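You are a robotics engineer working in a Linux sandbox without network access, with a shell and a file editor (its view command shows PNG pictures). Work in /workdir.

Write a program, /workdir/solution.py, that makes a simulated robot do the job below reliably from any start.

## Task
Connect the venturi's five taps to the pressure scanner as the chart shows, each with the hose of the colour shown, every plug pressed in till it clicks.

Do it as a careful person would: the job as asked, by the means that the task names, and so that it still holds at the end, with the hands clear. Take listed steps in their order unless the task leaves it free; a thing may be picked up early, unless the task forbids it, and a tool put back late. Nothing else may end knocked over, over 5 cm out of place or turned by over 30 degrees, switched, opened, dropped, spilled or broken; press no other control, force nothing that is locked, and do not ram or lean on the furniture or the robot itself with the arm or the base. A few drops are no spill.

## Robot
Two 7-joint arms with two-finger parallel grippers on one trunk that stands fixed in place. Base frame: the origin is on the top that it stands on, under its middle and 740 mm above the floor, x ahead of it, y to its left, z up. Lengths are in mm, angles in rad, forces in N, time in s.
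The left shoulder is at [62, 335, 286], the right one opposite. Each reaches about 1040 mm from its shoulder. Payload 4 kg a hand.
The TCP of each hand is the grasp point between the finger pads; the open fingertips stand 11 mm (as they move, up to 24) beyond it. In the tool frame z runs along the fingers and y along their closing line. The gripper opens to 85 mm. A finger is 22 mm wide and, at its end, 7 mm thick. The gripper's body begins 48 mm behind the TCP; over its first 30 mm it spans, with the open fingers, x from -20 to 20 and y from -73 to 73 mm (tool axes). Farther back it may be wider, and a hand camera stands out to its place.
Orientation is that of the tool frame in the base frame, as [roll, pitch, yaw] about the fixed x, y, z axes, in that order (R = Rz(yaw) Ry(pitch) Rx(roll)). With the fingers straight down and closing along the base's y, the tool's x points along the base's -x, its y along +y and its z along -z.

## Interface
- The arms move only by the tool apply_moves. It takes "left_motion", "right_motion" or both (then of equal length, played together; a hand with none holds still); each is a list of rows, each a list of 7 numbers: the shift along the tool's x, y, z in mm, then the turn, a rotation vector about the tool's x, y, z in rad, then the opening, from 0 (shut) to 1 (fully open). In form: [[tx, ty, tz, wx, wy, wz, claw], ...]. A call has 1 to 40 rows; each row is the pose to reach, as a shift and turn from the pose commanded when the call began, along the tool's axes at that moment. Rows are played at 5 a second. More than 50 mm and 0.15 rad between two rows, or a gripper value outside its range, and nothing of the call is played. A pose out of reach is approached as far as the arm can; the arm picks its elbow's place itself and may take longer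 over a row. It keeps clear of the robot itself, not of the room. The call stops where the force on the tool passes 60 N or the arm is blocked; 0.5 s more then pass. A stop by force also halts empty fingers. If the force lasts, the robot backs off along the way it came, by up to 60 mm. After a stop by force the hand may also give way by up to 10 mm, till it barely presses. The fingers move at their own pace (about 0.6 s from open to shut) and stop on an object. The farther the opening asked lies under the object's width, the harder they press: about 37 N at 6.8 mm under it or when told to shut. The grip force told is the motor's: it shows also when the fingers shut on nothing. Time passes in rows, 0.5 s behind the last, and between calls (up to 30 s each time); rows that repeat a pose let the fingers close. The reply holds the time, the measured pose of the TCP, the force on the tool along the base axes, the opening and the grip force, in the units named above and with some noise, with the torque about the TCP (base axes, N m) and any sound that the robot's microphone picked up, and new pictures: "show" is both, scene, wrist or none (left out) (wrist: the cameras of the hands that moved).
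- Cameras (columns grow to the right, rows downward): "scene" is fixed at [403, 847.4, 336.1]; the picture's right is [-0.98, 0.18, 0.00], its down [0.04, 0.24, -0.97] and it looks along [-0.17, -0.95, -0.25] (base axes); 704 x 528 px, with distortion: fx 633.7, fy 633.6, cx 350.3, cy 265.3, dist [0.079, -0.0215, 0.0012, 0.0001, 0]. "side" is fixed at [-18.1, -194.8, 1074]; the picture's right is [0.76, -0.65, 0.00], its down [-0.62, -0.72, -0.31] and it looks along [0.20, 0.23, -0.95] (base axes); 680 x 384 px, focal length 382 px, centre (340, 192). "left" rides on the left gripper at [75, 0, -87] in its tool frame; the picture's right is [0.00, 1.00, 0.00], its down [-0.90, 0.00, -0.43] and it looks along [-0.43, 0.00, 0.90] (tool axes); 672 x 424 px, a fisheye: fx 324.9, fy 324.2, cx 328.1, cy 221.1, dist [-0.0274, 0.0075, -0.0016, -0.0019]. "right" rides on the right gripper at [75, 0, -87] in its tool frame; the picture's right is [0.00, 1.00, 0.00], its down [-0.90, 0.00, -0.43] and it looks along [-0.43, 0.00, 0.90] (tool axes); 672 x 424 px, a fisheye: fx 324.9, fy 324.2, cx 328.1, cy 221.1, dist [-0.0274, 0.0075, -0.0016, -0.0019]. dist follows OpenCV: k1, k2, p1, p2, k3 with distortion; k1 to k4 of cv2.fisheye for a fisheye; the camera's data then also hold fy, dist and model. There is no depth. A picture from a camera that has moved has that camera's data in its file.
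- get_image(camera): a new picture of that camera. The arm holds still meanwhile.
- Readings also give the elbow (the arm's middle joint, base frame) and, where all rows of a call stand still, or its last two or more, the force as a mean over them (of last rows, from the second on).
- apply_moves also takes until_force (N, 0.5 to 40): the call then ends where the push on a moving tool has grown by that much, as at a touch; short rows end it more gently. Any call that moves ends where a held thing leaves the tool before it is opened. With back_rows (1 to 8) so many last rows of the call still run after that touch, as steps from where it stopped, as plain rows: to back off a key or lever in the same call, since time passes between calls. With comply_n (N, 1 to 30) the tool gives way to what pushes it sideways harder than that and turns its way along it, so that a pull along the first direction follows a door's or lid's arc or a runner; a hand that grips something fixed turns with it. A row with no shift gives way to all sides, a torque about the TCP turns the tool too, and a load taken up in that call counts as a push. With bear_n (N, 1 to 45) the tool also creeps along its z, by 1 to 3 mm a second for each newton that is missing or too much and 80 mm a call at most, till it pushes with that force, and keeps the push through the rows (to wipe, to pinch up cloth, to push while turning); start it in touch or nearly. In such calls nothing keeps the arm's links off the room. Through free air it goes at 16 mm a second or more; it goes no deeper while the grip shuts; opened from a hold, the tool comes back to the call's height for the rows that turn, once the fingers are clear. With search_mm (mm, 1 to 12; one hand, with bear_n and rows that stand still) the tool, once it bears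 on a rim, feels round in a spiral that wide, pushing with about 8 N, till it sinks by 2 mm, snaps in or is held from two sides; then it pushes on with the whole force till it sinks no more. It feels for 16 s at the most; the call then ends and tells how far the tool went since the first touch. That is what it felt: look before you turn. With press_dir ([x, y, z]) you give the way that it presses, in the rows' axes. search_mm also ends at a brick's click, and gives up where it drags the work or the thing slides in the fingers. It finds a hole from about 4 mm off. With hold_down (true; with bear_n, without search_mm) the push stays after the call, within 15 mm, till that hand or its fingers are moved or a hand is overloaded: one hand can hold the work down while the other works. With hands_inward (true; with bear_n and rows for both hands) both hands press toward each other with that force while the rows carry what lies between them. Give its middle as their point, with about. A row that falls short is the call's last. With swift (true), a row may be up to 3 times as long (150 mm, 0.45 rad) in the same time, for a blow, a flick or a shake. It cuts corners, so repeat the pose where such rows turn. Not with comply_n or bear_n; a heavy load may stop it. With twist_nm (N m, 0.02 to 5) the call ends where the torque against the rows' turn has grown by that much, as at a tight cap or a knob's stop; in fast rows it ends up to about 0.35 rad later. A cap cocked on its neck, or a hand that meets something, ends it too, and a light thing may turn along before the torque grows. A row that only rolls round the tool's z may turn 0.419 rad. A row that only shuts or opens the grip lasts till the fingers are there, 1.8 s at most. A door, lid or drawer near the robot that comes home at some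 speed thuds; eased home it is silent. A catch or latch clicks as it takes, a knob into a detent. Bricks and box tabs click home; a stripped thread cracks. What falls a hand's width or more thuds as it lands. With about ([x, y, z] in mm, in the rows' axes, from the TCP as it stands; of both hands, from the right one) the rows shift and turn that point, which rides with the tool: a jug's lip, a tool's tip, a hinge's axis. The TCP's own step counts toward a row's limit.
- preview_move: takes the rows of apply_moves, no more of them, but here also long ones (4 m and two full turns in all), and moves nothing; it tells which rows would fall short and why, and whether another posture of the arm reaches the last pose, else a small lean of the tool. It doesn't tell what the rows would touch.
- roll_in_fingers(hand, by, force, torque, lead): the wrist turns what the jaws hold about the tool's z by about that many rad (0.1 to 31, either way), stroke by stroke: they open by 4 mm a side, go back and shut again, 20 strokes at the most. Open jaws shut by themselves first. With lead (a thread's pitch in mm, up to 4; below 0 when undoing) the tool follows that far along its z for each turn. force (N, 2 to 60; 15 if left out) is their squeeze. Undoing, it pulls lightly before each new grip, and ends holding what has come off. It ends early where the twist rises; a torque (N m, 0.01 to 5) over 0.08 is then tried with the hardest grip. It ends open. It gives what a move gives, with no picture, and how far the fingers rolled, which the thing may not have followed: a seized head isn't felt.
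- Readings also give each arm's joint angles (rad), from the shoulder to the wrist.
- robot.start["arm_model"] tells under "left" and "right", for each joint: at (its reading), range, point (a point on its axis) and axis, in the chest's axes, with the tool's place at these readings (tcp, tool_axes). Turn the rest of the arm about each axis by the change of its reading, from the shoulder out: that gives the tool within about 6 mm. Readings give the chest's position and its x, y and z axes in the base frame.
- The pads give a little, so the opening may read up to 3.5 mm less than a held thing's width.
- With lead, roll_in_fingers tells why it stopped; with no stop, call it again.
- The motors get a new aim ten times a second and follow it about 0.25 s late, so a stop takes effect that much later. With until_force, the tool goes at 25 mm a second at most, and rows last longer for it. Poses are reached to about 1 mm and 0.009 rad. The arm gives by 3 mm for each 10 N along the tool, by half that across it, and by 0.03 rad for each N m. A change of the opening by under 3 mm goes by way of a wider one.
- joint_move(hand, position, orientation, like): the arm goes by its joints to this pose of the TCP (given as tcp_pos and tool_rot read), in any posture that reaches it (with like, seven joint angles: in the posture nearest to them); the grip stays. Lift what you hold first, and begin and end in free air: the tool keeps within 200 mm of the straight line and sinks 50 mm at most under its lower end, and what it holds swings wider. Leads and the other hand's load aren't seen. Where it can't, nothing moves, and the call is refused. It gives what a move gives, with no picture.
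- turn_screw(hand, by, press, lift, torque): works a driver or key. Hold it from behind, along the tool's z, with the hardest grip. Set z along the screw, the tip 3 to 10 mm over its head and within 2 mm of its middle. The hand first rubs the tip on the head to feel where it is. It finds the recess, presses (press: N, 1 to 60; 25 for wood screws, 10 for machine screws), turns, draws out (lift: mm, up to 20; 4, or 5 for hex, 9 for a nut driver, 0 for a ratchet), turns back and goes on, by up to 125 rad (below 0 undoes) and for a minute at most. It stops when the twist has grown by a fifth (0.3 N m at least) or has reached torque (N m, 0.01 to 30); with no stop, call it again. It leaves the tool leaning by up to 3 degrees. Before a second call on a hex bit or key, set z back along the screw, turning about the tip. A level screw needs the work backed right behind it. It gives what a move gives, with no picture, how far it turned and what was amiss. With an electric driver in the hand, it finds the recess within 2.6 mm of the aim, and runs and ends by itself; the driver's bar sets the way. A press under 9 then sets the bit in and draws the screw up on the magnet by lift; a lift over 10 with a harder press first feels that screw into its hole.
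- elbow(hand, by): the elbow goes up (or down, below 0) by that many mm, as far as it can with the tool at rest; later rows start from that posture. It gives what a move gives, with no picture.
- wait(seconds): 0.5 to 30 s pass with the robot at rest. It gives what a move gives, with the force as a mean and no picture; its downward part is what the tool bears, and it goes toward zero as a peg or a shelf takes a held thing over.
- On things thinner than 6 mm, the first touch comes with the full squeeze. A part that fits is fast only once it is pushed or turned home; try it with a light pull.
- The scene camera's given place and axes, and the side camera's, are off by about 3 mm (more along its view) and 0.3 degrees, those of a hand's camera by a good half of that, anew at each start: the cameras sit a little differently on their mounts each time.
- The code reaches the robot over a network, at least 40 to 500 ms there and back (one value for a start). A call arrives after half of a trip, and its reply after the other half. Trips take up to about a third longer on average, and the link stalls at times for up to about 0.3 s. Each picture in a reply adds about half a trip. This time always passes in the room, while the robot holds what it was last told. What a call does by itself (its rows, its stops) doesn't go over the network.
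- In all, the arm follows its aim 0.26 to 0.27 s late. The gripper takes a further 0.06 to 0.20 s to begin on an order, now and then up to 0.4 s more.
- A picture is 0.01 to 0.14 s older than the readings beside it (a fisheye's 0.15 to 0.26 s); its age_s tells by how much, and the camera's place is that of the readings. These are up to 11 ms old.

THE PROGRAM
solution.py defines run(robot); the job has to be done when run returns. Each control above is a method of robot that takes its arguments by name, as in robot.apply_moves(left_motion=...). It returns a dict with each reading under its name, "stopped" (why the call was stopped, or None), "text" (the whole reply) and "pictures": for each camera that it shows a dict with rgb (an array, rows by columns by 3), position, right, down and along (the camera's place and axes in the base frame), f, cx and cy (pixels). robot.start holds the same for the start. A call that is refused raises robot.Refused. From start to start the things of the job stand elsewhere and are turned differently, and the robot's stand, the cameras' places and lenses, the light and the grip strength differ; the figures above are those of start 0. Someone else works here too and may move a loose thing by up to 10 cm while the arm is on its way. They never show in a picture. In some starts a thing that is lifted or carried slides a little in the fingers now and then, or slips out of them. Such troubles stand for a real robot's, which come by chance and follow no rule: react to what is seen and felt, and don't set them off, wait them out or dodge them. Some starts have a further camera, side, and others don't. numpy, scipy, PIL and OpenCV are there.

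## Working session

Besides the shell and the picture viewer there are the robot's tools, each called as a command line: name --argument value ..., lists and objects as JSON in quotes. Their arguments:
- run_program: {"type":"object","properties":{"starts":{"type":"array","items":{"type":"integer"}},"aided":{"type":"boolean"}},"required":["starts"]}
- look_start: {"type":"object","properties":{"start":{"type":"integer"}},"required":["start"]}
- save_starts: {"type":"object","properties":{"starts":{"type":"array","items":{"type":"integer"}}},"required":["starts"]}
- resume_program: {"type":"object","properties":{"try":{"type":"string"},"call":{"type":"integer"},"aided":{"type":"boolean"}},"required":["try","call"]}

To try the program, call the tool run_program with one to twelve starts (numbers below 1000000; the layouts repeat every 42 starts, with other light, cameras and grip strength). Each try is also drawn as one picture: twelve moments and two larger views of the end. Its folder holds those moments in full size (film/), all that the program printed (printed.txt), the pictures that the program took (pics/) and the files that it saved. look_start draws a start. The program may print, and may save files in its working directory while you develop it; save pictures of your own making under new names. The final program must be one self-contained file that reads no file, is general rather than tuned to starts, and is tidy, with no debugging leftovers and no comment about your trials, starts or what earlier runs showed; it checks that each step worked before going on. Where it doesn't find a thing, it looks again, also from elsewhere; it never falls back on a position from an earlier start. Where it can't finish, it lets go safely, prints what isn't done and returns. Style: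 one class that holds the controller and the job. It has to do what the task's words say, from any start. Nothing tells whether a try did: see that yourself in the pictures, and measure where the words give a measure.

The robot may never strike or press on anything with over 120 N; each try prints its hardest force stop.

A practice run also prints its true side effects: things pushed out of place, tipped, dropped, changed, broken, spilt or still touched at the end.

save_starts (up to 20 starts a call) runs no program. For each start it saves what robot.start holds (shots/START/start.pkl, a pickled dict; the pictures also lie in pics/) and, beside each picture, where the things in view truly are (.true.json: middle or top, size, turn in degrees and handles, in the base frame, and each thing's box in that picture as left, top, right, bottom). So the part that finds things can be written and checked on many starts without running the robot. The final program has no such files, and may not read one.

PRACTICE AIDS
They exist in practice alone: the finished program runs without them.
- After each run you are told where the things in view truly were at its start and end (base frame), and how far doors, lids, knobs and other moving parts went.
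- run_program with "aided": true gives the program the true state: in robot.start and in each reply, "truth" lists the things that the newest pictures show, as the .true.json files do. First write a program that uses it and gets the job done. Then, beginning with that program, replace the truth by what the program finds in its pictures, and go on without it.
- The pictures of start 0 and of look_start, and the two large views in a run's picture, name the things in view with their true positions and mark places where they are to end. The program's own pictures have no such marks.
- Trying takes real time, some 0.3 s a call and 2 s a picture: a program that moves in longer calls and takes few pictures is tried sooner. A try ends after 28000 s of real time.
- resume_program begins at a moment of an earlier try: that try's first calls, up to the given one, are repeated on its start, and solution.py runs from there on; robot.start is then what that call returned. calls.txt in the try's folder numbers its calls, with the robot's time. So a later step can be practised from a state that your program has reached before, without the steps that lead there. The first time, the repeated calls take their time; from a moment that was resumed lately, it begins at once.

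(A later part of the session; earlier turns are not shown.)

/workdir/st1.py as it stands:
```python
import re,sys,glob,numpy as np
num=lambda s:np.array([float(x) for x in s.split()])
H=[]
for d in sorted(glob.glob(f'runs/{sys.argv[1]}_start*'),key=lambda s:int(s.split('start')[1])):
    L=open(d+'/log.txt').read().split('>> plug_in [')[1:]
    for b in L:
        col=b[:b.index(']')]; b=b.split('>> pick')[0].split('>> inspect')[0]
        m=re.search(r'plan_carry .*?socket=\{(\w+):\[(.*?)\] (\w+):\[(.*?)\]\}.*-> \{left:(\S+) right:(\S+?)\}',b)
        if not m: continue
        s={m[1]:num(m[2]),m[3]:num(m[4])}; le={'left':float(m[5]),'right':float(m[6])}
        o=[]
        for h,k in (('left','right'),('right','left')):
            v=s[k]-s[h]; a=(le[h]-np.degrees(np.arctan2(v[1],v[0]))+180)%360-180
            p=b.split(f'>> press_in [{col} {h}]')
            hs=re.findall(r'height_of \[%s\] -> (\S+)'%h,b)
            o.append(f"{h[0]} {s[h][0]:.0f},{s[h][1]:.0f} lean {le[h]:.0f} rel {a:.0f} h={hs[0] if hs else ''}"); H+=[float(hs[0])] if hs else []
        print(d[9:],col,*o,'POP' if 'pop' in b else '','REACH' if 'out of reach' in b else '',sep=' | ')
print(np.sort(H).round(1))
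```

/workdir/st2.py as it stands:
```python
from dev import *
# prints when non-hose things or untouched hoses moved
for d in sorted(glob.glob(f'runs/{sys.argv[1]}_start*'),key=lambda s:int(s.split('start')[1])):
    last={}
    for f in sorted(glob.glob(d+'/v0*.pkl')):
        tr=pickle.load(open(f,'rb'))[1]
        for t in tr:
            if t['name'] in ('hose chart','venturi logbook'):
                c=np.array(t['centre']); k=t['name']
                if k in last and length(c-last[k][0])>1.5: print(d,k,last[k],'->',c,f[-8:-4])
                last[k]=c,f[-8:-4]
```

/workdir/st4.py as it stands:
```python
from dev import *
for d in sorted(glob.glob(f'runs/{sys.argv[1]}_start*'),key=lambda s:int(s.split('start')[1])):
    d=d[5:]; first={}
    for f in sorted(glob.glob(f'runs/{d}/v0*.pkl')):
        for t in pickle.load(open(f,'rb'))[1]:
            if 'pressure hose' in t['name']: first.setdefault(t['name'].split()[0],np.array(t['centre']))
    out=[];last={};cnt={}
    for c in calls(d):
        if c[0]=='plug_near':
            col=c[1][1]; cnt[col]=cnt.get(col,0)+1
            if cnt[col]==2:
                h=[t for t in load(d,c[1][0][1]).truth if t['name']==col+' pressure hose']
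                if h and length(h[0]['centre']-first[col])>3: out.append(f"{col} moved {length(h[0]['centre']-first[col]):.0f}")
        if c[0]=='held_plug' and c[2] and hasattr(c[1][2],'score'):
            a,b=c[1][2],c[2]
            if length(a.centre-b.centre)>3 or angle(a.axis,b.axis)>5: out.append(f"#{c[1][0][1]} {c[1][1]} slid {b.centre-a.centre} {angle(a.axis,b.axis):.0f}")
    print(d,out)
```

```bash
cd /workdir && cat src/o_job.py devtail.py build.sh
```

```text
    # ------------------------------------------------ getting to know the bench

    def raise_hands(self):
        for back in (np.inf, 420):
            self.glide({h: (np.array([min(p[0], back), p[1], 400]), r) for h, (p, r) in self.aim.items()})

    def survey_chart(self):
        """Reads the chart; gives {colour: (tap, port)}."""
        for x, y, z in ((330, 170, 450), (350, 260, 470), (300, 90, 470), (260, 190, 520), (400, 190, 500)):
            chart = read_chart(self.view_from("left", np.array([x, y, z]), [x + 210, y, 110], 0))
            if chart:
                self.boxes = [chart_box(*chart[:2])]
                return chart[2]
        raise RuntimeError("the chart could not be read")

    def survey_rig(self):
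        """Finds the taps and the ports, and checks the hand cameras' mounts and colours against them."""
        overviews, rows = [], None
        for eye in ((290, 190, 430), (220, 90, 400), (330, 280, 400)):
            if rows is None:
                overviews.append(self.view_from("left", np.array(eye), [290, 170, 0]))
                rows = find_rows(overviews)
        if rows is None:
            raise RuntimeError("the venturi and the scanner were not found")
        middle, views = rows[:, :3].mean(0), overviews
        for eyes in (((0, 130, 0), (-30, -110, 180)), ((-120, 20, 0), (40, -40, 90)), ((-90, 120, 0), (-90, -120, 0))):
            for hand, side in zip(HANDS, (1, -1)):
                self.park(OTHER[hand])
                views += [self.view_from(hand, middle + [x, side * y, 250], middle, top) for x, y, top in eyes]
            rows, errors, agreed = adjust_rows(views, rows)
            if np.sort(agreed.reshape(2, 5))[:, 1].min() >= 3:
                break
        else:
            raise RuntimeError("the sockets could not be measured")
        self.mount_error = errors
        taps, ports = (row_points(*row) for row in rows)
        self.white = {h: scanner_white([v for v in views if v.hand == h], ports) for h in HANDS}
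        axes = frame(UP, ports[2] - taps[2])
        self.boxes += [(taps[2] - 25 * UP, axes, np.array([25.0, 180.0, 28.0])),
                       (ports[2] - 25 * UP, axes, np.array([42.0, 150.0, 25.0]))]
        self.rig_box = middle * [1, 1, 0], axes, np.array([110.0, 190.0, 50.0])
        return taps, ports

    # ------------------------------------------------ picking a hose up

    def holds(self, hand):
        """Whether the hand still has a plug between its fingers."""
        if not 13 < self.width(hand) < 18.5:
            self.held[hand] = None
        return self.held[hand] is not None

    def find_hose(self, colour):
        """Looks over the bench till a plug of the hose is found that can be taken; gives the plan for that."""
        lookouts = [("right", 290, -170), ("right", 400, -110), ("right", 220, -60), ("right", 330, -320),
                    ("left", 250, 130), ("left", 250, 330)]
        stuck = self.latched > 2 * len(self.done)
        plans = []
        for hand, x, y in lookouts[::-1] if stuck else lookouts:
            self.park(OTHER[hand])
            view = self.view_from(hand, np.array([x, y, 440]), [x, y, 0])
            plugs = (standing_plugs(view, colour, self.sockets[colour]) if stuck else []) or lying_plugs(view, colour)
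            for plug in plugs:
                plug.opening, plug.cost = finger_room(view, plug)
                plug.cost += 30 * shortfall(plug.score, 0.75) + 4 * sum(length(plug.centre - p) < 25 for p in self.misses)
            plans += filter(None, [self.plan_pick(plugs)])
            if plans and min(p.costs.min() for p in plans) < 5 * len(plans) + 5 * (len(plugs) == 2):
                break
        if not plans:
            raise RuntimeError("no plug was found that a hand can take")
        return min(plans, key=lambda p: p.costs.min())

    def grasp(self, colour, plan):
        """Shuts the planned hand on a plug that lies on the bench or stands in its socket."""
        hand, plug, opening = plan.hand, plan.plug, plan.plug.opening
        self.park(OTHER[hand])
        self.travel(hand, plan.above, plan.costs)
        for height in (60, 25):
            if is_lying(plug):
                view = self.look(hand)
                plug = plug_near(view, colour, plug)
                if plug is None:
                    raise RuntimeError("the plug is no longer where it was")
                opening = finger_room(view, plug)[0]
            self.claw[hand] = opening / 85 if height == 25 else 1.0
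            place, axes = holding_pose(plug.centre, plug.axis, plan.lean, plan.grip)
            if not self.glide({hand: (place + height * UP, axes)}):
                raise RuntimeError("the hand did not get to the plug")
        self.glide({hand: (place, axes)}, step=4.0, until_force=8)
        if length(self.pose(hand)[0] - place) < 4:
            self.grip(hand, 0)
            self.held[hand] = held_plug(self.look(hand), colour, into_tool(plug, self.pose(hand)))
        if not self.holds(hand):
            self.grip(hand, opening)
            self.shift(hand, 60 * UP, step=12.0)
            raise RuntimeError("the fingers missed the plug")

    def pick(self, colour):
        """Takes one plug of the hose and lifts the hose clear of the bench."""
        plan = self.find_hose(colour)
        self.misses.append(plan.plug.centre)
        self.grasp(colour, plan)
        self.misses.pop()
        if not self.shift(plan.hand, 280 * UP, step=15.0):
            raise RuntimeError("the hose did not come up with the hand")

    def set_down(self, hand):
        """Lays the hose that hangs from a hand on the free part of the bench."""
        places = np.tile([380.0, -180.0, 330.0], (12, 1))
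        q, pose = postures(self.arms[hand], places, frame(-UP, heading(np.arange(-90, 90, 15.0))), (0,))
        low = places[pose] - [60, 0, 280], forward(self.arms[hand], q)[1]
        cost = self.rehearse(hand, q, low, 3)[1]
        self.park(OTHER[hand])
        self.travel(hand, q[np.isfinite(cost)], cost[np.isfinite(cost)], floor=HANGING_FLOOR)
        self.shift(hand, np.array([-60, 0, -280]), step=12.0, until_force=6)
        self.held[hand] = None
        self.grip(hand, 40)
        self.withdraw()

    # ------------------------------------------------ taking the other end

    def measure_grip(self, colour, hand):
        if not self.holds(hand):
            raise RuntimeError(f"the plug slipped out of the {hand} hand")
        self.held[hand] = held_plug(self.look(hand), colour, self.held[hand]) or self.held[hand]

    def let_go(self, hand):
        """Opens one of two hands that hold a hose, so that it hangs from the other."""
        keeper = OTHER[hand]
        (place, axes), (kept, kept_axes) = self.aim[hand], self.aim[keeper]
        away = unit((place - kept) * [1, 1, 0])
        if kept[2] < 300:
            self.glide({keeper: (np.r_[kept[:2], 300], kept_axes), hand: (np.r_[(place + 30 * away)[:2], 330], axes)})
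        self.held[hand] = None
        self.grip(hand, 85)
        self.shift(hand, 50 * away - 50 * axes[:, 2])

    def watch_hanging(self, colour, taker, guess, reach):
        """The hanging plug, once it has stopped swinging."""
        holder, steps = OTHER[taker], [50, -100]
        for _ in range(8):
            if not self.holds(holder):
                raise RuntimeError(f"the plug slipped out of the {holder} hand")
            plug = hanging_plug(self.look(taker), colour, guess, reach)
            if plug and length(plug.centre - guess.centre) < 0.15 * reach:
                return plug
            if plug:
                guess = plug
                self.call("wait", seconds=0.5)
            elif steps and reach > 50:
                self.shift(taker, steps.pop(0) * self.aim[taker][1][:, 1])
            else:
                raise RuntimeError("the hanging plug was not found")
        return guess

    def take_other_end(self, colour, holder):
        """Brings the hands together, and the free one takes the hanging plug."""
        taker, grip = OTHER[holder], planned_grip(AIR_SLANT, False)
        self.measure_grip(colour, holder)
        self.meeting = meeting = self.plan_meeting(colour, holder)
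        if self.clearance(holder, meeting.start[holder], 20.0, self.body(taker)) < 100:
            self.park(taker)
        self.travel(holder, meeting.start[holder], floor=HANGING_FLOOR)
        self.travel(taker, meeting.start[taker])
        plug = self.watch_hanging(colour, taker, Record(centre=meeting.spot, axis=-UP), 110)
        self.shift(holder, meeting.spot - plug.centre, step=8.0)
        plug.centre = meeting.spot
        for distance, reach in ((45, 40), (0, 25), (0, 15)):
            plug = self.watch_hanging(colour, taker, plug, reach)
            pose = holding_pose(plug.centre, across(plug.axis, heading(meeting.yaw + 90)), heading(meeting.yaw), grip)
            if not self.glide({taker: standoff(pose, distance)}, step=15.0):
                raise RuntimeError("the hand did not get to the hanging plug")
        self.grip(taker, 0)
        self.held[taker] = held_plug(self.look(taker), colour, grip)
        if not self.holds(taker):
            self.grip(taker, 85)
            self.glide({taker: standoff(self.aim[taker], 90)})
            raise RuntimeError("the fingers missed the hanging plug")

    # ------------------------------------------------ plugging in

    def over_socket(self, hand, height):
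        """The pose that holds the hand's plug this far above its seat."""
        centre = self.meeting.socket[hand] + (BODY_HALF + height) * UP
        return holding_pose(centre, -UP, heading(self.meeting.lean[hand]), self.held[hand])

    def height_of(self, hand):
        """How far the hand's plug is above its seat."""
        return out_of_tool(self.held[hand], self.pose(hand)).centre[2] - BODY_HALF - self.meeting.socket[hand][2]

    def check_grip(self, colour, hand):
        self.measure_grip(colour, hand)
        if not grip_is_good(self.held[hand]):
            raise RuntimeError(f"the plug has moved in the {hand} hand")

    def press_in(self, colour, hand):
        """Presses the hand's plug into its socket till it clicks."""
        for attempt in range(3):
            if attempt:
                self.glide({hand: self.over_socket(hand, 25)}, step=8.0)
            self.check_grip(colour, hand)
            place, axes = self.over_socket(hand, 16)
            lean, latched = heading(self.meeting.lean[hand]), self.latched
            if not self.glide({hand: (place + (0, -1.5, 1.5)[attempt] * lean, axes)}, step=5.0):
                raise RuntimeError(f"the {hand} hand did not get over its socket")
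            self.shift(hand, -22 * UP, step=1.2, until_force=6)
            if self.height_of(hand) > 5 and self.holds(hand):
                self.play({hand: [self.aim[hand]] * 10}, bear_n=16, search_mm=4, press_dir=(-UP @ axes).tolist())
            if self.height_of(hand) < 7 and self.latched <= latched and self.holds(hand):
                self.shift(hand, -10 * UP, step=0.8, until_force=14)
            if self.latched > latched:
                return
        self.held[hand].jammed = True
        raise RuntimeError(f"the plug in the {hand} hand did not click")

    def leave_plugs(self, hands):
        """Opens the hands on their seated plugs and draws the fingers out from under the hose."""
        goals = {}
        for hand in hands:
            self.held[hand], self.claw[hand] = None, 30 / 85
            place, axes = self.aim[hand]
            places = place + 60 * UP - np.outer([45, 25, 10], unit(axes[:, 2] * [1, 1, 0]))
            cost = self.rehearse(hand, self.joints(hand).repeat(3, 0), (places, axes), 2)[1]
            goals[hand] = places[np.argmin(np.minimum(cost, [30, 20, 10]) + [0, 1, 2])], axes
        self.play({h: [self.aim[h]] * 3 for h in hands})
        self.glide(goals, step=12.0)
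        self.withdraw()

    def plug_in(self, colour):
        """Carries both plugs to their sockets and presses them in; a plug that is held badly is let go instead."""
        worst = min(self.meeting.socket, key=lambda h: bool(grip_is_good(self.held[h])))
        leans = grip_is_good(self.held[worst]) and self.plan_carry(self.meeting)
        if not leans:
            self.let_go(worst)
            return
        self.meeting.lean = leans
        for height in (CARRY_HEIGHT - BODY_HALF - SOCKET_HEIGHT, 30):
            if not self.glide({h: self.over_socket(h, height) for h in HANDS}, step=18.0):
                raise RuntimeError("the hands were stopped on their way to the sockets")
        for hand in HANDS:
            self.press_in(colour, hand)
        self.done.append(colour)
        self.leave_plugs(HANDS)

    def withdraw(self):
        """Raises both hands clear of the hoses, then opens those that are empty."""
        rise = max([0] + [380 - self.aim[h][0][2] for h in HANDS if self.holds(h)])
        goals = {h: (p + UP * (rise if self.held[h] else 250 - p[2]), r) for h, (p, r) in self.aim.items()}
        goals = {h: goal for h, goal in goals.items() if goal[0][2] > self.aim[h][0][2]}
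        if goals:
            self.glide(goals, step=20.0)
        shut = [h for h in HANDS if not self.holds(h) and self.claw[h] < 1]
        if shut:
            self.claw.update(dict.fromkeys(shut, 1.0))
            self.play({h: [self.aim[h]] for h in shut})

    # ------------------------------------------------ the whole job

    def connect(self, colour):
        """Works on one hose, from whatever state it is in, till it is connected."""
        self.setbacks, self.misses = 0, []
        for _ in range(18):
            holders = [h for h in HANDS if self.holds(h)]
            try:
                if not holders:
                    self.pick(colour)
                elif len(holders) == 1:
                    self.take_other_end(colour, *holders)
                else:
                    self.plug_in(colour)
            except (RuntimeError, self.robot.Refused) as trouble:
                print(f"{colour} hose: {trouble}")
                self.setbacks += 1
                self.withdraw()
            if colour in self.done or self.setbacks > 5:
                break
        self.empty_hands()

    def empty_hands(self):
        if all(map(self.holds, HANDS)):
            self.let_go("left")
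        for hand in filter(self.holds, HANDS):
            self.set_down(hand)

    def inspect(self):
        """Looks at the sockets from three sides; a hose with a socket that is seen empty is not done."""
        middle = self.rig_box[0] + SOCKET_HEIGHT * UP
        self.park("right")
        views = [self.view_from("left", middle + eye, middle) for eye in ([0, -190, 300], [-120, 0, 320], [0, 190, 300])]
        self.done = [c for c in self.done
                     if all(sum(socket_pixel(v, s) is not None for v in views) < 2 for s in self.sockets[c])]

    def press_again(self):
        """Presses on the plugs in turn, the newest first, till one that came loose has clicked again."""
        for colour in self.done[::-1]:
            for socket in self.sockets[colour]:
                plug = Record(centre=socket + BODY_HALF * UP, axis=-UP, opening=32.0, cost=0.0)
                plan = self.latched < 2 * len(self.done) and self.plan_pick([plug])
                if plan:
                    self.grasp(colour, plan)
                    self.shift(plan.hand, -16 * UP, step=0.8, until_force=14)
                    self.leave_plugs([plan.hand])

    def run(self):
        self.raise_hands()
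        chart = self.survey_chart()
        taps, ports = self.survey_rig()
        self.sockets = {c: (taps[tap], ports[port]) for c, (tap, port) in chart.items()}
        order = self.choose_order()
        for _ in range(3):
            for colour in order:
                if colour not in self.done:
                    self.connect(colour)
            self.inspect()
            self.press_again()
            if len(self.done) == len(COLOURS):
                break


def run(robot):
    HoseJob(robot).run()


# ======== DEV
import pickle, sys, time, traceback
np.set_printoptions(precision=2, suppress=True, linewidth=200)
def true_plugs(truth, colour):
    hose = [t for t in truth if t['name'] == colour + ' pressure hose']
    out = []
    for t in truth:
        if t['name'] == colour + ' hose plug' and not any(length(p.raw - t['centre']) < 5 for p in out):
            c = np.array(t['centre'], float)
            if not hose: continue
            k = np.array(hose[0]['corners'], float); k = k[np.abs(length(k - c) - 26).argmin()]
            a = unit(c - k)
            out.append(Record(centre=c - 6 * a, axis=a, raw=c, d=length(k - c), tilt=t.get('tilt'), yaw=t.get('yaw')))
    return out
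def nearest_true(views, colour, centre, reach):
    ps = [p for p in true_plugs(sum((v.truth for v in views), []), colour) if length(p.centre - centre) < reach]
    return min(ps, key=lambda p: length(p.centre - centre), default=None)
def fmt(x):
    if isinstance(x, Record): return '{' + ' '.join(f'{k}={fmt(v)}' for k, v in vars(x).items() if k not in ('rgb','open','given','tools','dist','focal','truth','above','start','depth','place','axes','cache') and not (k=='centre' and hasattr(x,'rgb'))) + '}'
    if isinstance(x, dict): return '{' + ' '.join(f'{k}:{fmt(v)}' for k, v in x.items()) + '}'
    if isinstance(x, (list, tuple)): return '[' + ' '.join(map(fmt, x)) + ']'
    if isinstance(x, (float, np.floating)): return f'{x:.2f}'
    return str(x).replace('\n', '')
def traced(name, f, method):
    def g(*a, **k):
        t = time.process_time()
        if method and name in ('pick', 'take_other_end', 'plug_in', 'press_in', 'withdraw', 'set_down', 'inspect', 'let_go'): print('>>', name, fmt(a[1:]))
        r = f(*a, **k)
        if r is not None or not method: print('  =', name, fmt(a[method:])[:260], '->', fmt(r)[:500], f'({time.process_time() - t:.1f}s)')
        if not method and SAVE:
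            strip = lambda x: ('view', x.n) if hasattr(x, 'rgb') else [strip(y) for y in x] if isinstance(x, list) else x
            with open('vision.pkl', 'ab') as o: pickle.dump((name, [strip(x) for x in a], r), o)
        return r
    return g
for _n in ('lying_plugs', 'plug_near', 'hanging_plug', 'held_plug', 'finger_room', 'read_chart', 'find_rows', 'adjust_rows', 'standing_plugs'):
    if _n in globals(): globals()[_n] = traced(_n, globals()[_n], 0)
for _n in ('pick', 'take_other_end', 'plug_in', 'press_in', 'withdraw', 'set_down', 'inspect', 'let_go', 'plan_pick', 'plan_meeting', 'plan_carry', 'choose_order', 'height_of'):
    if hasattr(HoseJob, _n): setattr(HoseJob, _n, traced(_n, getattr(HoseJob, _n), 1))
_call, _make_view = HoseJob.call, make_view
def call(self, name, **kw):
    if self.reading['clock'] - self.robot.start['clock'] > SIM_CAP or time.time() - T0 > REAL_CAP: raise SystemError('cap')
    try: r = _call(self, name, **kw)
    except self.robot.Refused as e:
        print('REFUSED', name, e, *([self.joints(kw['hand'])[0].tolist(), np.round(kw['like'], 3).tolist(), self.joints(OTHER[kw['hand']])[0].tolist(), kw['hand']] if 'like' in kw else [])); raise
    R = self.reading
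    hs = [h for h in HANDS if h + '_motion' in kw or kw.get('hand') == h]
    extra = [l[:200] for l in R['text'].split('\n') if l and not l.startswith(('left_', 'right_', 'chest', 'clock', 'truth', 'left joints', 'right joints', 'stopped'))]
    self.count = getattr(self, 'count', 0) + 1
    print(f"#{self.count} {R['clock']:.0f}s", name[:5], *[f"{h[0]} {self.pose(h)[0].round(1)} F{np.round(R[h + '_force'])} w{R[h + '_grip_width']:.1f}" for h in hs], {k: v for k, v in kw.items() if k in ('until_force', 'bear_n')} or '', 'STOP ' + r[:160] if r else '', extra or '')
    return r
HoseJob.call = call
T0 = time.time()
def look(self, hand):
    reply = self.robot.get_image(camera=hand)
    self.listen(reply)
    self.count = getattr(self, 'count', 0) + 1
    args = (reply["pictures"][hand], hand, self.mount_error[hand], self.white[hand], {h: (*self.pose(h), self.width(h)) for h in HANDS}, self.body(OTHER[hand]))
    v = make_view(*args); v.truth = reply.get('truth', []); v.n = self.count
    if SAVE: pickle.dump((args, v.truth), open(f'v{v.n:04d}.pkl', 'wb'))
    return v
HoseJob.look = look
SAVE = True
SIM_CAP, REAL_CAP = 1100, 3000
def run(robot):
    sys.stdout = open('log.txt', 'w', buffering=1)
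    job = HoseJob(robot)
    try: job.run()
    except Exception: traceback.print_exc(file=sys.stdout)
    print('END', job.done, job.latched, job.reading['clock'], round(time.time() - T0))
#!/bin/bash
# build.sh [truth|dev|final]
cd /workdir
cat src/*.py > solution.py
case "$1" in
 truth) echo "USE_TRUTH=True" >> solution.py; cat devtail.py >> solution.py;;
 dev) echo "USE_TRUTH=False" >> solution.py; cat devtail.py >> solution.py;;
esac
python3 -c "import solution" && wc -l solution.py
```

```bash
cd /workdir && cat dev.py mock.py t5.py brief.sh seg.sh
```

```text
import glob,pickle,json,sys,time
for f in sorted(glob.glob('/workdir/src/[a-l]_*.py')): exec(compile(open(f).read(),f,'exec'))
from mont import *
np.set_printoptions(precision=2,suppress=True,linewidth=170)
def views(d): return [make_view(v['pic'],v['hand'],np.zeros(6),np.ones(3),v['tools'],v['body']) for v in pickle.load(open(d+'/views.pkl','rb'))]
def u8(x): return np.clip(x,0,255).astype(np.uint8)
def truth(i):
    T={}
    for f in glob.glob(f'/workdir/shots/{i}/pics/000_*.true.json'):
        for t in json.load(open(f))['things']: T[(t['name'],tuple(t['centre']))]=t
    return list(T.values())
def load(d,n):
    args,tr=pickle.load(open(f'/workdir/runs/{d}/v{n:04d}.pkl','rb')); v=make_view(*args); v.truth=tr; v.n=n; return v
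def calls(d):
    out=[]
    with open(f'/workdir/runs/{d}/vision.pkl','rb') as f:
        while 1:
            try: out.append(pickle.load(f))
            except EOFError: return out
def nums(a): return [x[1] for x in (a if isinstance(a,list) else [a])]
def crop(v,c,mm=40,size=200,img=None,marks=()):
    p=project(v,c); r=mm/length(c-v.place)*v.focal[0]; k=size/(2*r)
    M=np.array([[k,0,size/2-k*p[0]],[0,k,size/2-k*p[1]]])
    im=cv2.warpAffine(u8(v.rgb)[...,::-1] if img is None else img,M,(size,size),flags=cv2.INTER_CUBIC)
    if im.ndim==2: im=np.dstack([im]*3)
    for pts,col in marks:
        for q in pts.reshape(-1,2): cv2.circle(im,np.clip((q*k+M[:,2])*16,-1e5,1e5).astype(int).tolist(),14,col,-1,cv2.LINE_AA,4)
    return im
def tplugs(v,colour): return [t for t in v.truth if t['name']==colour+' hose plug']
def true_grip(views,col,hand,near=None):
    p,R=views[0].tools[hand][:2]
    ts=[t for v in views for t in tplugs(v,col) if length(p-t['centre'])<50]
    if not ts: return None
    t=ts[0]; c=(t['centre']-p)@R; s=np.arange(-180,180,.5); loc=np.c_[np.sin(np.radians(s)),0*s,np.cos(np.radians(s))]; ax=loc@R.T
    hose=[h for v in views for h in v.truth if h['name']==col+' pressure hose']
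    k=np.array(hose[0]['corners'],float); k=k[np.abs(length(k-t['centre'])-26).argmin()]
    e=np.abs(angle(ax,-UP)-t['tilt'])+0.1*angle(ax,t['centre']-k)
    i=e.argmin(); return Record(centre=c-6*loc[i],axis=loc[i],slant=s[i],tilt=t['tilt'],raw=c)
import pickle,json,numpy as np
from scipy.spatial.transform import Rotation
class Mock:
    class Refused(Exception): pass
    def __init__(s,G,i):
        s.G=G; s.start=pickle.load(open(f'/workdir/shots/{i}/start.pkl','rb')); s.r=dict(s.start)
        T={}
        for c in s.start['pictures']:
            for t in json.load(open(f'/workdir/shots/{i}/pics/000_{c}.true.json'))['things']: T[(t['name'],tuple(t['centre']))]=t
        s.start['truth']=s.r['truth']=list(T.values())
        s.arms={h:G['arm_from_model'](s.start['arm_model'][h],np.array(s.start['chest position']),np.array(s.start['chest axes'])) for h in('left','right')}
    def setq(s,h,q):
        p,R,_,_=s.G['forward'](s.arms[h],q); s.r=dict(s.r); s.r[h+'_joint angles']=list(q[0]); s.r[h+'_tcp_pos']=list(p[0]); s.r[h+'_tool_rot']=list(Rotation.from_matrix(R[0]).as_euler('xyz'))
    def joint_move(s,hand,position,orientation,like):
        s.r['clock']+=1+abs(np.array(like)-s.r[hand+'_joint angles']).max()/0.6; s.setq(hand,np.array([like])); return s.r
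    def apply_moves(s,**kw):
        for h in('left','right'):
            if h+'_motion' in kw:
                q=np.array([s.r[h+'_joint angles']]); p,R,_,_=s.G['forward'](s.arms[h],q)
                for row in kw[h+'_motion']:
                    q,m=s.G['follow'](s.arms[h],q,p[0]+R[0]@row[:3],R[0]@s.G['turn'](row[3:6]),4)
                    if s.G['joint_room'](s.arms[h],q)[0]<0 or m[0]>2: print('MOCK LIMIT',h,q.round(2),m)
                s.setq(h,q); s.r[h+'_grip_width']=max(16,85*row[6])
        return s.r
    def wait(s,seconds): return s.r
    def get_image(s,camera): return dict(text='',pictures={camera:s.start['pictures'][camera]},truth=s.r['truth'])
import sys
exec(open('solution.py').read())
from mock import *
SAVE=False
i=int(sys.argv[1])
m=Mock(globals(),i); j=HoseJob(m); m.start['text']=m.r['text']=''; m.start['stopped']=m.r['stopped']=None
c=[t for t in m.start['truth'] if t['name']=='hose chart'][0]
foot=np.array(c['centre'])*[1,1,0]-96.5*heading(c['yaw']+90)
rows=np.array([[205,160,50.7,0],[325,160,49.2,0.]])
read_chart=lambda v:(foot,c['yaw']+90,dict(zip(COLOURS,[(0,1),(1,3),(2,0),(3,4),(4,2)])))
find_rows=lambda v:rows
adjust_rows=lambda v,r:(rows,j.mount_error,np.full(10,5))
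scanner_white=lambda v,p:np.ones(3)
finger_room=lambda v,p:(38,0)
hanging_plug=lambda v,c,g,r:Record(centre=g.centre,axis=-UP)
held_plug=lambda v,c,g:g
lying_plugs=lambda v,c:[Record(centre=p.centre,axis=p.axis,score=1) for p in true_plugs(v.truth,c)]
plug_near=lambda v,c,p:p
socket_pixel=lambda *a:None
_am=m.apply_moves
def am(**k):
    r=dict(_am(**k)); r['text']='heard: snap' if k.get('until_force')==14 else ''; return r
m.apply_moves=am
j.run()
#!/bin/bash
# one line per step
python3 - "$@" <<'PY'
import sys,re
for d in sys.argv[1:]:
    t='0s';out=[];n='#0'
    for l in open(d+'/log.txt'):
        m=re.match(r'(#\d+) (\d+s)',l)
        if m:
            n,t=m.groups()
            for s in re.findall(r"heard: ([^']*)",l): out.append('<'+s[:30]+'>')
            if 'bear_n' in l: out.append('search')
            if 'STOP' in l and 'as was asked' not in l and 'bear_n' not in l: out.append('['+n+l[l.index('STOP')+4:][:110].strip()+']')
        elif l.startswith('>>'):
            w=l.split(); a=' '.join(w[2:]).strip('[]')
            out.append(('\n ' if w[1]=='pick' else '')+f"{w[1].split('_')[0]}({a if w[1]=='pick' else a.split(' ')[-1][:1]}){n}@{t}")
        elif 'plan_meeting' in l: out.append('c='+re.search(r'cost=([\d.]+)',l)[1])
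        elif l.startswith('REFUSED'): out.append('REFUSED')
        elif not l.startswith((' ','Traceback')): out.append('!!'+l.strip()[:150])
    print(d,' '.join(out))
PY
#!/bin/bash
# seg.sh run from to [width]
awk -v a=$2 -v b=$3 '/^#[0-9]+ /{n=substr($1,2)+0} n>=a&&n<=b' runs/$1/log.txt | sed -E 's/STOP stopped in row [0-9]+ \([a-z]+ hand\): the force on the tool changed[^[]*/TOUCH /; s/; the commanded pose is now the measured one//; s/^  = ([a-z_]+) .* -> / = \1 /; s/  +/ /g; s/\([0-9.]+s\)$//' | cut -c1-${4:-200}
```

```bash
cd /workdir && ./brief.sh runs/011_start6 runs/011_start3 runs/011_start7 && ./seg.sh 011_start6 60 84
```

```text
runs/011_start6 
 pick(red)#29@65s take(r)#42@86s c=6.79 plug(r)#62@122s press(l)#65@131s search <snap> press(r)#70@146s search <snap> <pop> withdraw()#77@175s <thud> 
 pick(white)#79@179s take(l)#98@220s c=6.02 !!white hose: no clear way for the right arm withdraw()#103@236s take(l)#104@240s c=5.80 plug(w)#123@276s press(l)#126@284s <snap> search press(r)#130@292s search <snap> withdraw()#137@319s 
 pick(yellow)#139@323s take(r)#154@351s c=0.46 plug(y)#177@376s let(r)#177@376s take(l)#181@382s c=5.04 plug(y)#203@418s press(l)#206@424s search <snap> press(r)#211@449s <snap> search withdraw()#217@468s 
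 pick(green)#219@471s !!green hose: no clear way for the right arm withdraw()#221@476s 
 pick(green)#221@476s !!green hose: no clear way for the right arm withdraw()#221@476s 
 pick(green)#221@476s !!green hose: no clear way for the right arm withdraw()#221@476s 
 pick(green)#221@476s !!green hose: no clear way for the right arm withdraw()#221@476s 
 pick(green)#221@476s !!green hose: no clear way for the right arm withdraw()#221@476s 
 pick(green)#221@476s !!green hose: no clear way for the right arm withdraw()#221@476s 
 pick(blue)#221@476s !!blue hose: no clear way for the right arm withdraw()#221@476s 
 pick(blue)#221@476s !!blue hose: no clear way for the right arm withdraw()#221@476s 
 pick(blue)#221@476s !!blue hose: no clear way for the right arm withdraw()#221@476s 
 pick(blue)#221@476s !!blue hose: no clear way for the right arm withdraw()#221@476s 
 pick(blue)#221@476s !!blue hose: no clear way for the right arm withdraw()#221@476s 
 pick(blue)#221@476s !!blue hose: no clear way for the right arm withdraw()#221@476s inspect()#221@476s !!RuntimeError: no clear way for the right arm !!END ['red', 'white', 'yellow'] 5 476.5 1337
runs/011_start3 
 pick(red)#29@66s !!red hose: no plug was found that a hand can take withdraw()#49@99s 
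 pick(red)#49@99s !!red hose: no plug was found that a hand can take withdraw()#71@136s 
 pick(red)#71@136s !!red hose: no plug was found that a hand can take withdraw()#92@171s 
 pick(red)#92@171s !!red hose: the plug is no longer where it was withdraw()#116@215s 
 pick(red)#118@217s !!red hose: no plug was found that a hand can take withdraw()#139@255s 
 pick(red)#139@255s !!red hose: no plug was found that a hand can take withdraw()#161@291s 
 pick(white)#161@291s take(l)#177@318s c=0.55 plug(w)#196@345s press(l)#199@351s search search search <snap> press(r)#216@399s <snap> search withdraw()#222@419s 
 pick(yellow)#224@422s take(r)#243@467s c=1.64 plug(y)#263@500s press(l)#266@507s search <snap> press(r)#271@524s search <snap> withdraw()#278@553s 
 pick(green)#280@556s take(r)#299@600s c=0.42 plug(g)#320@624s press(l)#323@631s <snap> press(r)#327@640s <snap> search withdraw()#333@665s 
 pick(blue)#335@668s take(r)#351@701s c=0.94 plug(b)#370@725s press(l)#373@731s search <snap> press(r)#378@756s search <snap> withdraw()#385@785s inspect()#387@788s 
 pick(red)#400@816s take(r)#431@865s c=13.40 plug(r)#453@908s press(l)#456@916s search <snap> search press(r)#466@945s <snap> search <pop> withdraw()#472@957s <pop> inspect()#474@960s 
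 pick(red)#486@986s !!red hose: the plug is no longer where it was withdraw()#510@1027s 
 pick(red)#512@1029s !!red hose: the plug is no longer where it was withdraw()#539@1083s 
 pick(red)#541@1085s !!SystemError: cap !!END ['white', 'green', 'blue'] 8 1101.3 2518
runs/011_start7 
 pick(red)#31@75s take(l)#46@104s c=5.42 plug(r)#70@152s press(l)#73@160s search <snap> press(r)#78@177s <snap> search withdraw()#89@200s 
 pick(white)#91@204s take(r)#108@244s c=6.34 plug(w)#123@268s press(l)#126@275s search <snap> press(r)#131@300s <snap> search withdraw()#137@312s 
 pick(yellow)#139@315s take(l)#158@358s c=6.59 plug(y)#177@391s press(l)#180@399s search <snap> press(r)#185@424s <snap> withdraw()#191@437s 
 pick(green)#193@441s take(l)#213@487s c=1.74 REFUSED plug(g)#240@536s press(l)#243@544s <snap> press(r)#247@553s <snap> withdraw()#253@566s 
 pick(blue)#255@570s take(r)#269@597s c=2.77 plug(b)#287@625s press(l)#290@631s <snap> press(r)#294@640s search <snap> withdraw()#301@671s inspect()#303@674s !!END ['red', 'white', 'yellow', 'green', 'blue'] 10 711.8 1566
#61 121s apply l [400.5 -86. 198.3] F[-0. 0. 0.] w85.0 
#62 122s apply l [400.5 -86. 198.1] F[-1. -0. 0.] w15.9 
 = held_plug {centre=[ 5.57 0.38 21.32] axis=[0.58 0.02 0.82] score=0.92} 
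>> plug_in [red]
 = plan_carry {left:45.00 right:292.50} 
#64 129s apply l [211.2 326.7 199.3] F[ 1. 0. -0.] w15.9 r [331.9 248.4 196.7] F[0. 0. 0.] w16.2 
#65 131s apply l [209.9 324.7 113.6] F[-0. 0. -1.] w15.9 r [331.4 248.9 109. ] F[-0. -0. 0.] w16.2 
>> press_in [red left]
 = held_plug {centre=[ 5.93 0.34 20.41] axis=[0.59 0.01 0.81] score=0.93} 
#67 133s apply l [209. 325.1 99.1] F[-0. 1. -0.] w15.9 
#68 136s apply l [210.1 325. 88.4] F[-0. 1. -3.] w15.9 {'until_force': 6} TOUCH 
 = height_of 5.22 
#69 143s apply l [211.7 323.8 86. ] F[-0. 0. -1.] w15.9 {'bear_n': 16} STOP stopped in row 10 (left hand): it sank and bears again, or is held from two sides ['the left tool went since the first touch
 = height_of 2.98 
#70 146s apply l [211.4 324.3 82.5] F[ 0. 1. -0.] w15.7 {'until_force': 14} TOUCH ['heard: snap']
>> press_in [red right]
 = held_plug {centre=[-0.97 -0.12 25.45] axis=[ 0.71 -0.02 0.71] score=0.90} 
#72 148s apply r [331.7 247.7 94.1] F[-1. -0. 1.] w16.2 
#73 151s apply r [331.8 247.8 84.4] F[ 1. -0. 1.] w16.2 {'until_force': 6} TOUCH 
 = height_of 5.63 
#74 168s apply r [331.5 245.7 78.2] F[10. 9. 5.] w16.2 {'bear_n': 16} ['the right tool went since the first touch: [-0.7, -2.0, -6.1]']
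 = height_of -0.44 
#75 171s apply r [330.9 245.9 76.4] F[ 8. 5. 15.] w16.2 {'until_force': 14} ['heard: snap']
#76 173s apply l [211.3 324.2 82.3] F[ 1. -0. -2.] w29.9 r [331. 246. 76.4] F[-0. 0. -1.] w30.0 
#77 175s apply l [244. 354. 142.5] F[-0. 0. -1.] w29.9 r [341. 200.7 122.5] F[-0. -0. -1.] w30.0 ['heard: pop']
>> withdraw []
#78 178s apply l [244.4 354.4 250.7] F[-1. -1. -1.] w29.9 r [342.7 202. 244. ] F[1. 0. 0.] w30.0 ['heard: thud']
#79 179s apply l [244.4 354.4 250.5] F[-1. 0. 1.] w85.4 r [342.8 202. 243.7] F[0. 0. 0.] w85.0 
>> pick [white]
#80 182s joint l [329.8 511.6 380.4] F[0. 0. 0.] w85.4 
#81 185s joint r [291.9 55.7 264.1] F[ 0. 0. -0.] w85.0 
#82 188s joint r [ 301.7 -121.5 336.4] F[-1. -0. 0.] w85.0 
#83 189s wait 
 = lying_plugs [{centre=[182.68 -84.1 7.96] axis=[-0.99 -0.11 -0.01] score=0.72} {centre=[398.09 -60.97 7.94] axis=[ 0.99 0.11 -0.01] score=0.72}] 
 = finger_room [40.00 0.00] 
 = finger_room [25.00 10.49] 
 = plan_pick {plug={centre=[182.68 -84.1 7.96] axis=[-0.99 -0.11 -0.01] score=0.72 opening=40.00 cost=0.04} hand=left grip={centre=[-0.63 0. 25.05] axis=[0.67 0. 0.74]} lean=[0. 0. 1.] costs=[0.35 0.3
```

```bash
cd /workdir && ls runs/011_start7 | grep -v pkl; ls runs/011_start7/film; cat show.py mont.py; cat e8.py; cat t7.py
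```

```text
calls.txt
film
film.png
log.txt
pics
printed.txt
solution.py
00_0s.png
01_27s.png
02_70s.png
03_93s.png
04_118s.png
05_148s.png
06_220s.png
07_277s.png
08_352s.png
09_444s.png
10_615s.png
11_712s.png
import sys,glob,cv2
from mont import *
# usage: show.py rundir cols width name1 name2 ...
d,cols,w=sys.argv[1],int(sys.argv[2]),int(sys.argv[3])
fs=[]
for n in sys.argv[4:]: fs+=sorted(glob.glob(f'{d}/{n}*.png'))+sorted(glob.glob(f'{d}/{n}*.jpg'))
cv2.imwrite('tmp/a.png',mont([cv2.imread(f) for f in fs],cols,w,[f.split('/')[-1][:-4] for f in fs]))
import numpy as np, cv2
def mont(ims, cols, w=None, labels=None):
    ims=[i for i in ims]
    if w is None: w=max(i.shape[1] for i in ims)
    ims=[cv2.resize(i,(w,int(i.shape[0]*w/i.shape[1])),interpolation=cv2.INTER_AREA if w<i.shape[1] else cv2.INTER_CUBIC) for i in ims]
    h=max(i.shape[0] for i in ims)
    rows=(len(ims)+cols-1)//cols
    M=np.zeros((rows*h,cols*w,3),np.uint8)
    for k,i in enumerate(ims):
        if i.ndim==2: i=np.dstack([i]*3)
        i=i.copy()
        if labels: cv2.putText(i,str(labels[k]),(3,16),0,0.55,(255,0,255),2)
        M[k//cols*h:k//cols*h+i.shape[0],k%cols*w:k%cols*w+w]=i
    return M
def save(p,rgb): cv2.imwrite(p,rgb[...,::-1] if rgb.ndim==3 else rgb)
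from dev import *
import re
chart=dict(zip(COLOURS,[(0,1),(1,3),(2,0),(3,4),(4,2)]))
def f(v,s,col):
    span = np.arange(-30, 31) * 0.5
    e=socket_likeness(v, level_grid(s[0] + span, s[1] + span, s[2]), 0.5)[27:34,27:34].max()
    side=unit(np.cross(UP,v.place-s))
    pts=s+np.array([h*UP+a*side for h in (6,11,16,21) for a in (-5.5,0,5.5)])
    px=project(v,pts)
    c=likeness_to(sample(v.rgb,px),HUES[col]).mean()
    return e,c,sample(v.open,px).mean()
E={0:[],1:[]}
for d in sorted(glob.glob('runs/011_start*')):
    log=open(d+'/log.txt').read(); d=d[5:]
    rows=[c for c in calls(d) if c[0]=='adjust_rows'][0][2][0]; T,P=(row_points(*r) for r in rows)
    for b in log.split('>> inspect')[1:]:
        ns=[int(n)+1 for n in re.findall(r'#(\d+) \d+s wait',b.split('>>')[0])]
        if len(ns)<3: continue
        V=[load(d,n) for n in ns]
        for col,(a,k) in chart.items():
            for w,s in (('tap',T[a]),('port',P[k])):
                inn=any(length(t['centre']-s-7*UP)<4 for v in V for t in tplugs(v,col))
                r=np.array([f(v,s,col) for v in V]); E[int(inn)].append((d[9:],col,w,r))
for inn in (0,1):
    print('plugged' if inn else 'empty')
    for col in COLOURS:
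        for w in ('tap','port'):
            R=np.array([r for d,c,ww,r in E[inn] if c==col and ww==w])
            if len(R): print(col,w,len(R),'empty min',R[:,:,0].min(0),'max',R[:,:,0].max(0),'colour min',R[:,:,1].min(0),'max',R[:,:,1].max(0),'open',R[:,:,2].min(0))
import sys,pickle,time
exec(open('solution.py').read())
from mock import *
SAVE=False
m=Mock(globals(),0); j=HoseJob(m); m.start['text']=m.r['text']=''; m.start['stopped']=m.r['stopped']=None
j.boxes=[chart_box(np.array([436.,216,0]),4)]
j.park('left'); arm=j.arms['right']
args=pickle.load(open('runs/011_start0/v0239.pkl','rb'))[0]; place,axes,_=args[4]['right']; elbow=args[5][-20,:3]
q,_=postures(arm,place[None],axes[None],range(-90,91,3))
e=length(forward(arm,q)[2][:,3]-elbow); q=q[e<12]; print(q,e[e<12])
q=j.rehearse('right',q,(np.array([180,215,250.]),axes),8)[0][:,-1]
print(q,j.clearance('right',q,85,j.body('left')))
for k in range(len(q)):
    m.setq('right',q[k][None]); j.reading=m.r; j.aim['right']=j.pose('right'); t=time.time()
    try: j.view_from('right',np.array([290,-170,440]),[290,-170,0]); print(k,'ok',time.time()-t)
    except RuntimeError as e: print(k,e,time.time()-t)
```

View /workdir/runs/011_start7/film.png

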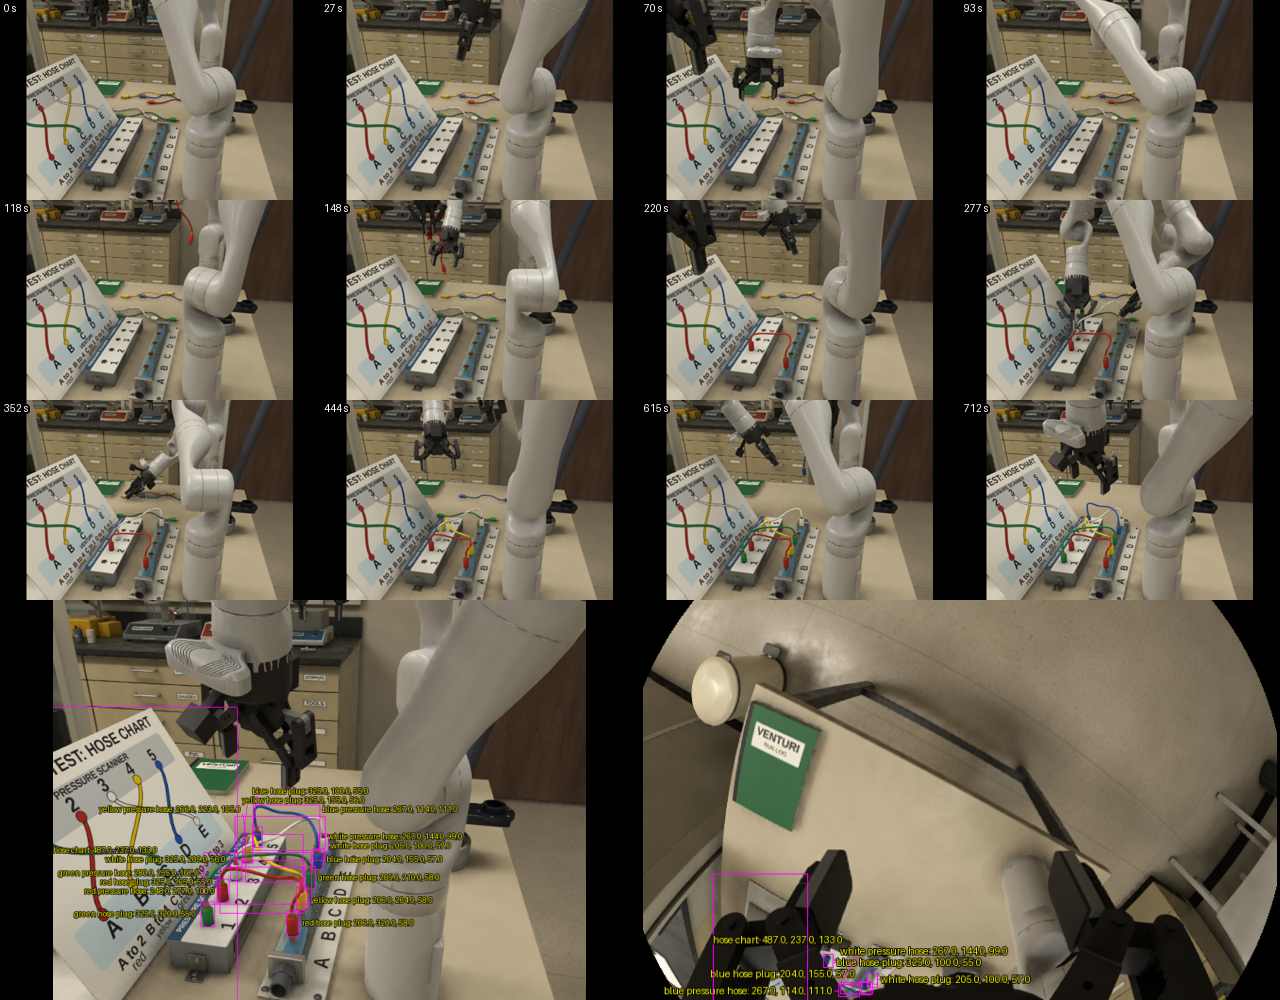

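```bash
cd /workdir && python3 st2.py 011 | cut -c1-200 | head -30; python3 st4.py 011 | cut -c1-200 | head -40; python3 st1.py 011 | cut -c1-250 | head -30
```

```text
runs/011_start4 hose chart (array([551., 233., 133.]), '0240') -> [545. 187. 133.] 0280
011_start0 ['#165 white slid [-1.31 -0.29 -0.53] 6']
011_start2 ['white moved 86', 'green moved 6']
011_start3 ['#206 white slid [-0.36  0.    0.65] 6']
011_start4 ['#130 white slid [-0.59  0.11  0.53] 10', '#333 red slid [ 0.92  0.22 -1.14] 25', '#344 red slid [-1.66 -0.25  2.73] 2']
011_start5 []
011_start6 ['#127 white slid [ 1.49 -0.14 -2.73] 1', '#207 yellow slid [-1.9  -0.02  3.14] 2']
011_start7 []
011_start8 ['white moved 10', '#130 white slid [ 1.44 -0.01 -2.79] 1', 'blue moved 4']
011_start9 []
011_start10 ['#176 white slid [-0.21 -0.1  -0.35] 8', '#187 white slid [ 1.78 -0.11 -3.55] 1']
011_start11 ['red moved 6']
011_start12 []
start0 | red | l 205,320 lean 30 rel 55 h=6.13 | r 325,265 lean 315 rel 160 h=5.69 |  | 
start0 | white | l 325,210 lean 315 rel 93 h=7.15 | r 205,100 lean 180 rel 138 h=7.36 |  | 
start0 | yellow | l 325,155 lean 285 rel 148 h=5.09 | r 205,265 lean 240 rel -77 h=5.79 |  | 
start2 | red | l 255,320 lean 82 rel 107 h=5.49 | r 375,265 lean 315 rel 160 h=5.99 |  | 
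start2 | yellow | l 375,155 lean 45 rel -92 h=4.83 | r 255,265 lean 225 rel -92 h=10.70 |  | 
start2 | blue | l 255,155 lean 232 rel -103 h=5.74 | r 375,100 lean 315 rel 160 h=5.88 |  | 
start3 | white | l 375,210 lean 45 rel -177 h=12.29 | r 255,100 lean 165 rel 123 h=6.43 |  | 
start3 | yellow | l 255,265 lean 38 rel 80 h=5.31 | r 375,155 lean 315 rel 178 h=5.44 |  | 
start3 | green | l 375,320 lean 75 rel -147 h=4.14 | r 255,210 lean 210 rel 168 h=6.15 |  | 
start3 | blue | l 375,100 lean -8 rel -163 h=5.34 | r 255,155 lean 180 rel -155 h=5.82 |  | 
start3 | red | l 255,320 lean 60 rel 85 h=5.15 | r 375,265 lean 330 rel 175 h=10.14 | POP | REACH
start4 | red | l 375,215 lean 60 rel -95 h=5.83 | r 255,270 lean 225 rel -110 h=4.76 |  | 
start4 | white | l 255,50 lean 225 rel -177 h=5.62 | r 375,160 lean 278 rel 55 h=12.34 |  | 
start4 | yellow | l 375,105 lean 300 rel 163 h=5.55 | r 255,215 lean 232 rel -85 h=11.17 |  | 
start4 | green | l 375,270 lean 75 rel -147 h=5.48 | r 255,160 lean 195 rel 153 h=5.54 |  | 
start4 | blue | l 255,105 lean 195 rel -140 h=5.70 | r 375,50 lean 315 rel 160 h=4.99 |  | 
start5 | red | l 255,270 lean 75 rel 100 h=5.93 | r 375,215 lean 300 rel 145 h=5.25 |  | 
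start5 | white | l 255,50 lean 225 rel -177 h=6.50 | r 375,160 lean 285 rel 63 h=13.34 |  | 
start5 | yellow | l 375,105 lean 315 rel 178 h=5.48 | r 255,215 lean 232 rel -85 h=5.74 |  | 
start5 | blue | l 375,50 lean 315 rel 160 h=5.41 | r 255,105 lean 180 rel -155 h=10.10 |  | REACH
start5 | green | l 375,270 lean 75 rel -147 h=5.46 | r 255,160 lean 180 rel 138 h=5.59 |  | 
start6 | red | l 205,320 lean 45 rel 70 h=5.22 | r 325,265 lean 292 rel 137 h=5.63 | POP | 
start6 | white | l 325,210 lean 292 rel 70 h=12.35 | r 205,100 lean 180 rel 138 h=6.78 |  | 
start6 | yellow | l 325,155 lean 292 rel 155 h=5.25 | r 205,265 lean 248 rel -70 h=6.12 |  | 
start7 | red | l 205,320 lean 75 rel 100 h=5.34 | r 325,265 lean 300 rel 145 h=4.61 |  | 
start7 | white | l 325,210 lean 285 rel 63 h=8.27 | r 205,100 lean 180 rel 138 h=10.63 |  | 
start7 | yellow | l 205,265 lean 255 rel -62 h=5.53 | r 325,155 lean 292 rel 155 h=4.46 |  | 
start7 | green | l 325,320 lean 75 rel -147 h=4.76 | r 205,210 lean 195 rel 153 h=4.21 |  | 
start7 | blue | l 325,100 lean 308 rel 152 h=4.75 | r 205,155 lean 188 rel -148 h=5.25 |  | 
start8 | red | l 325,265 lean -8 rel -163 h=4.61 | r 205,320 lean 270 rel -65 h=5.87 |  | 
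```

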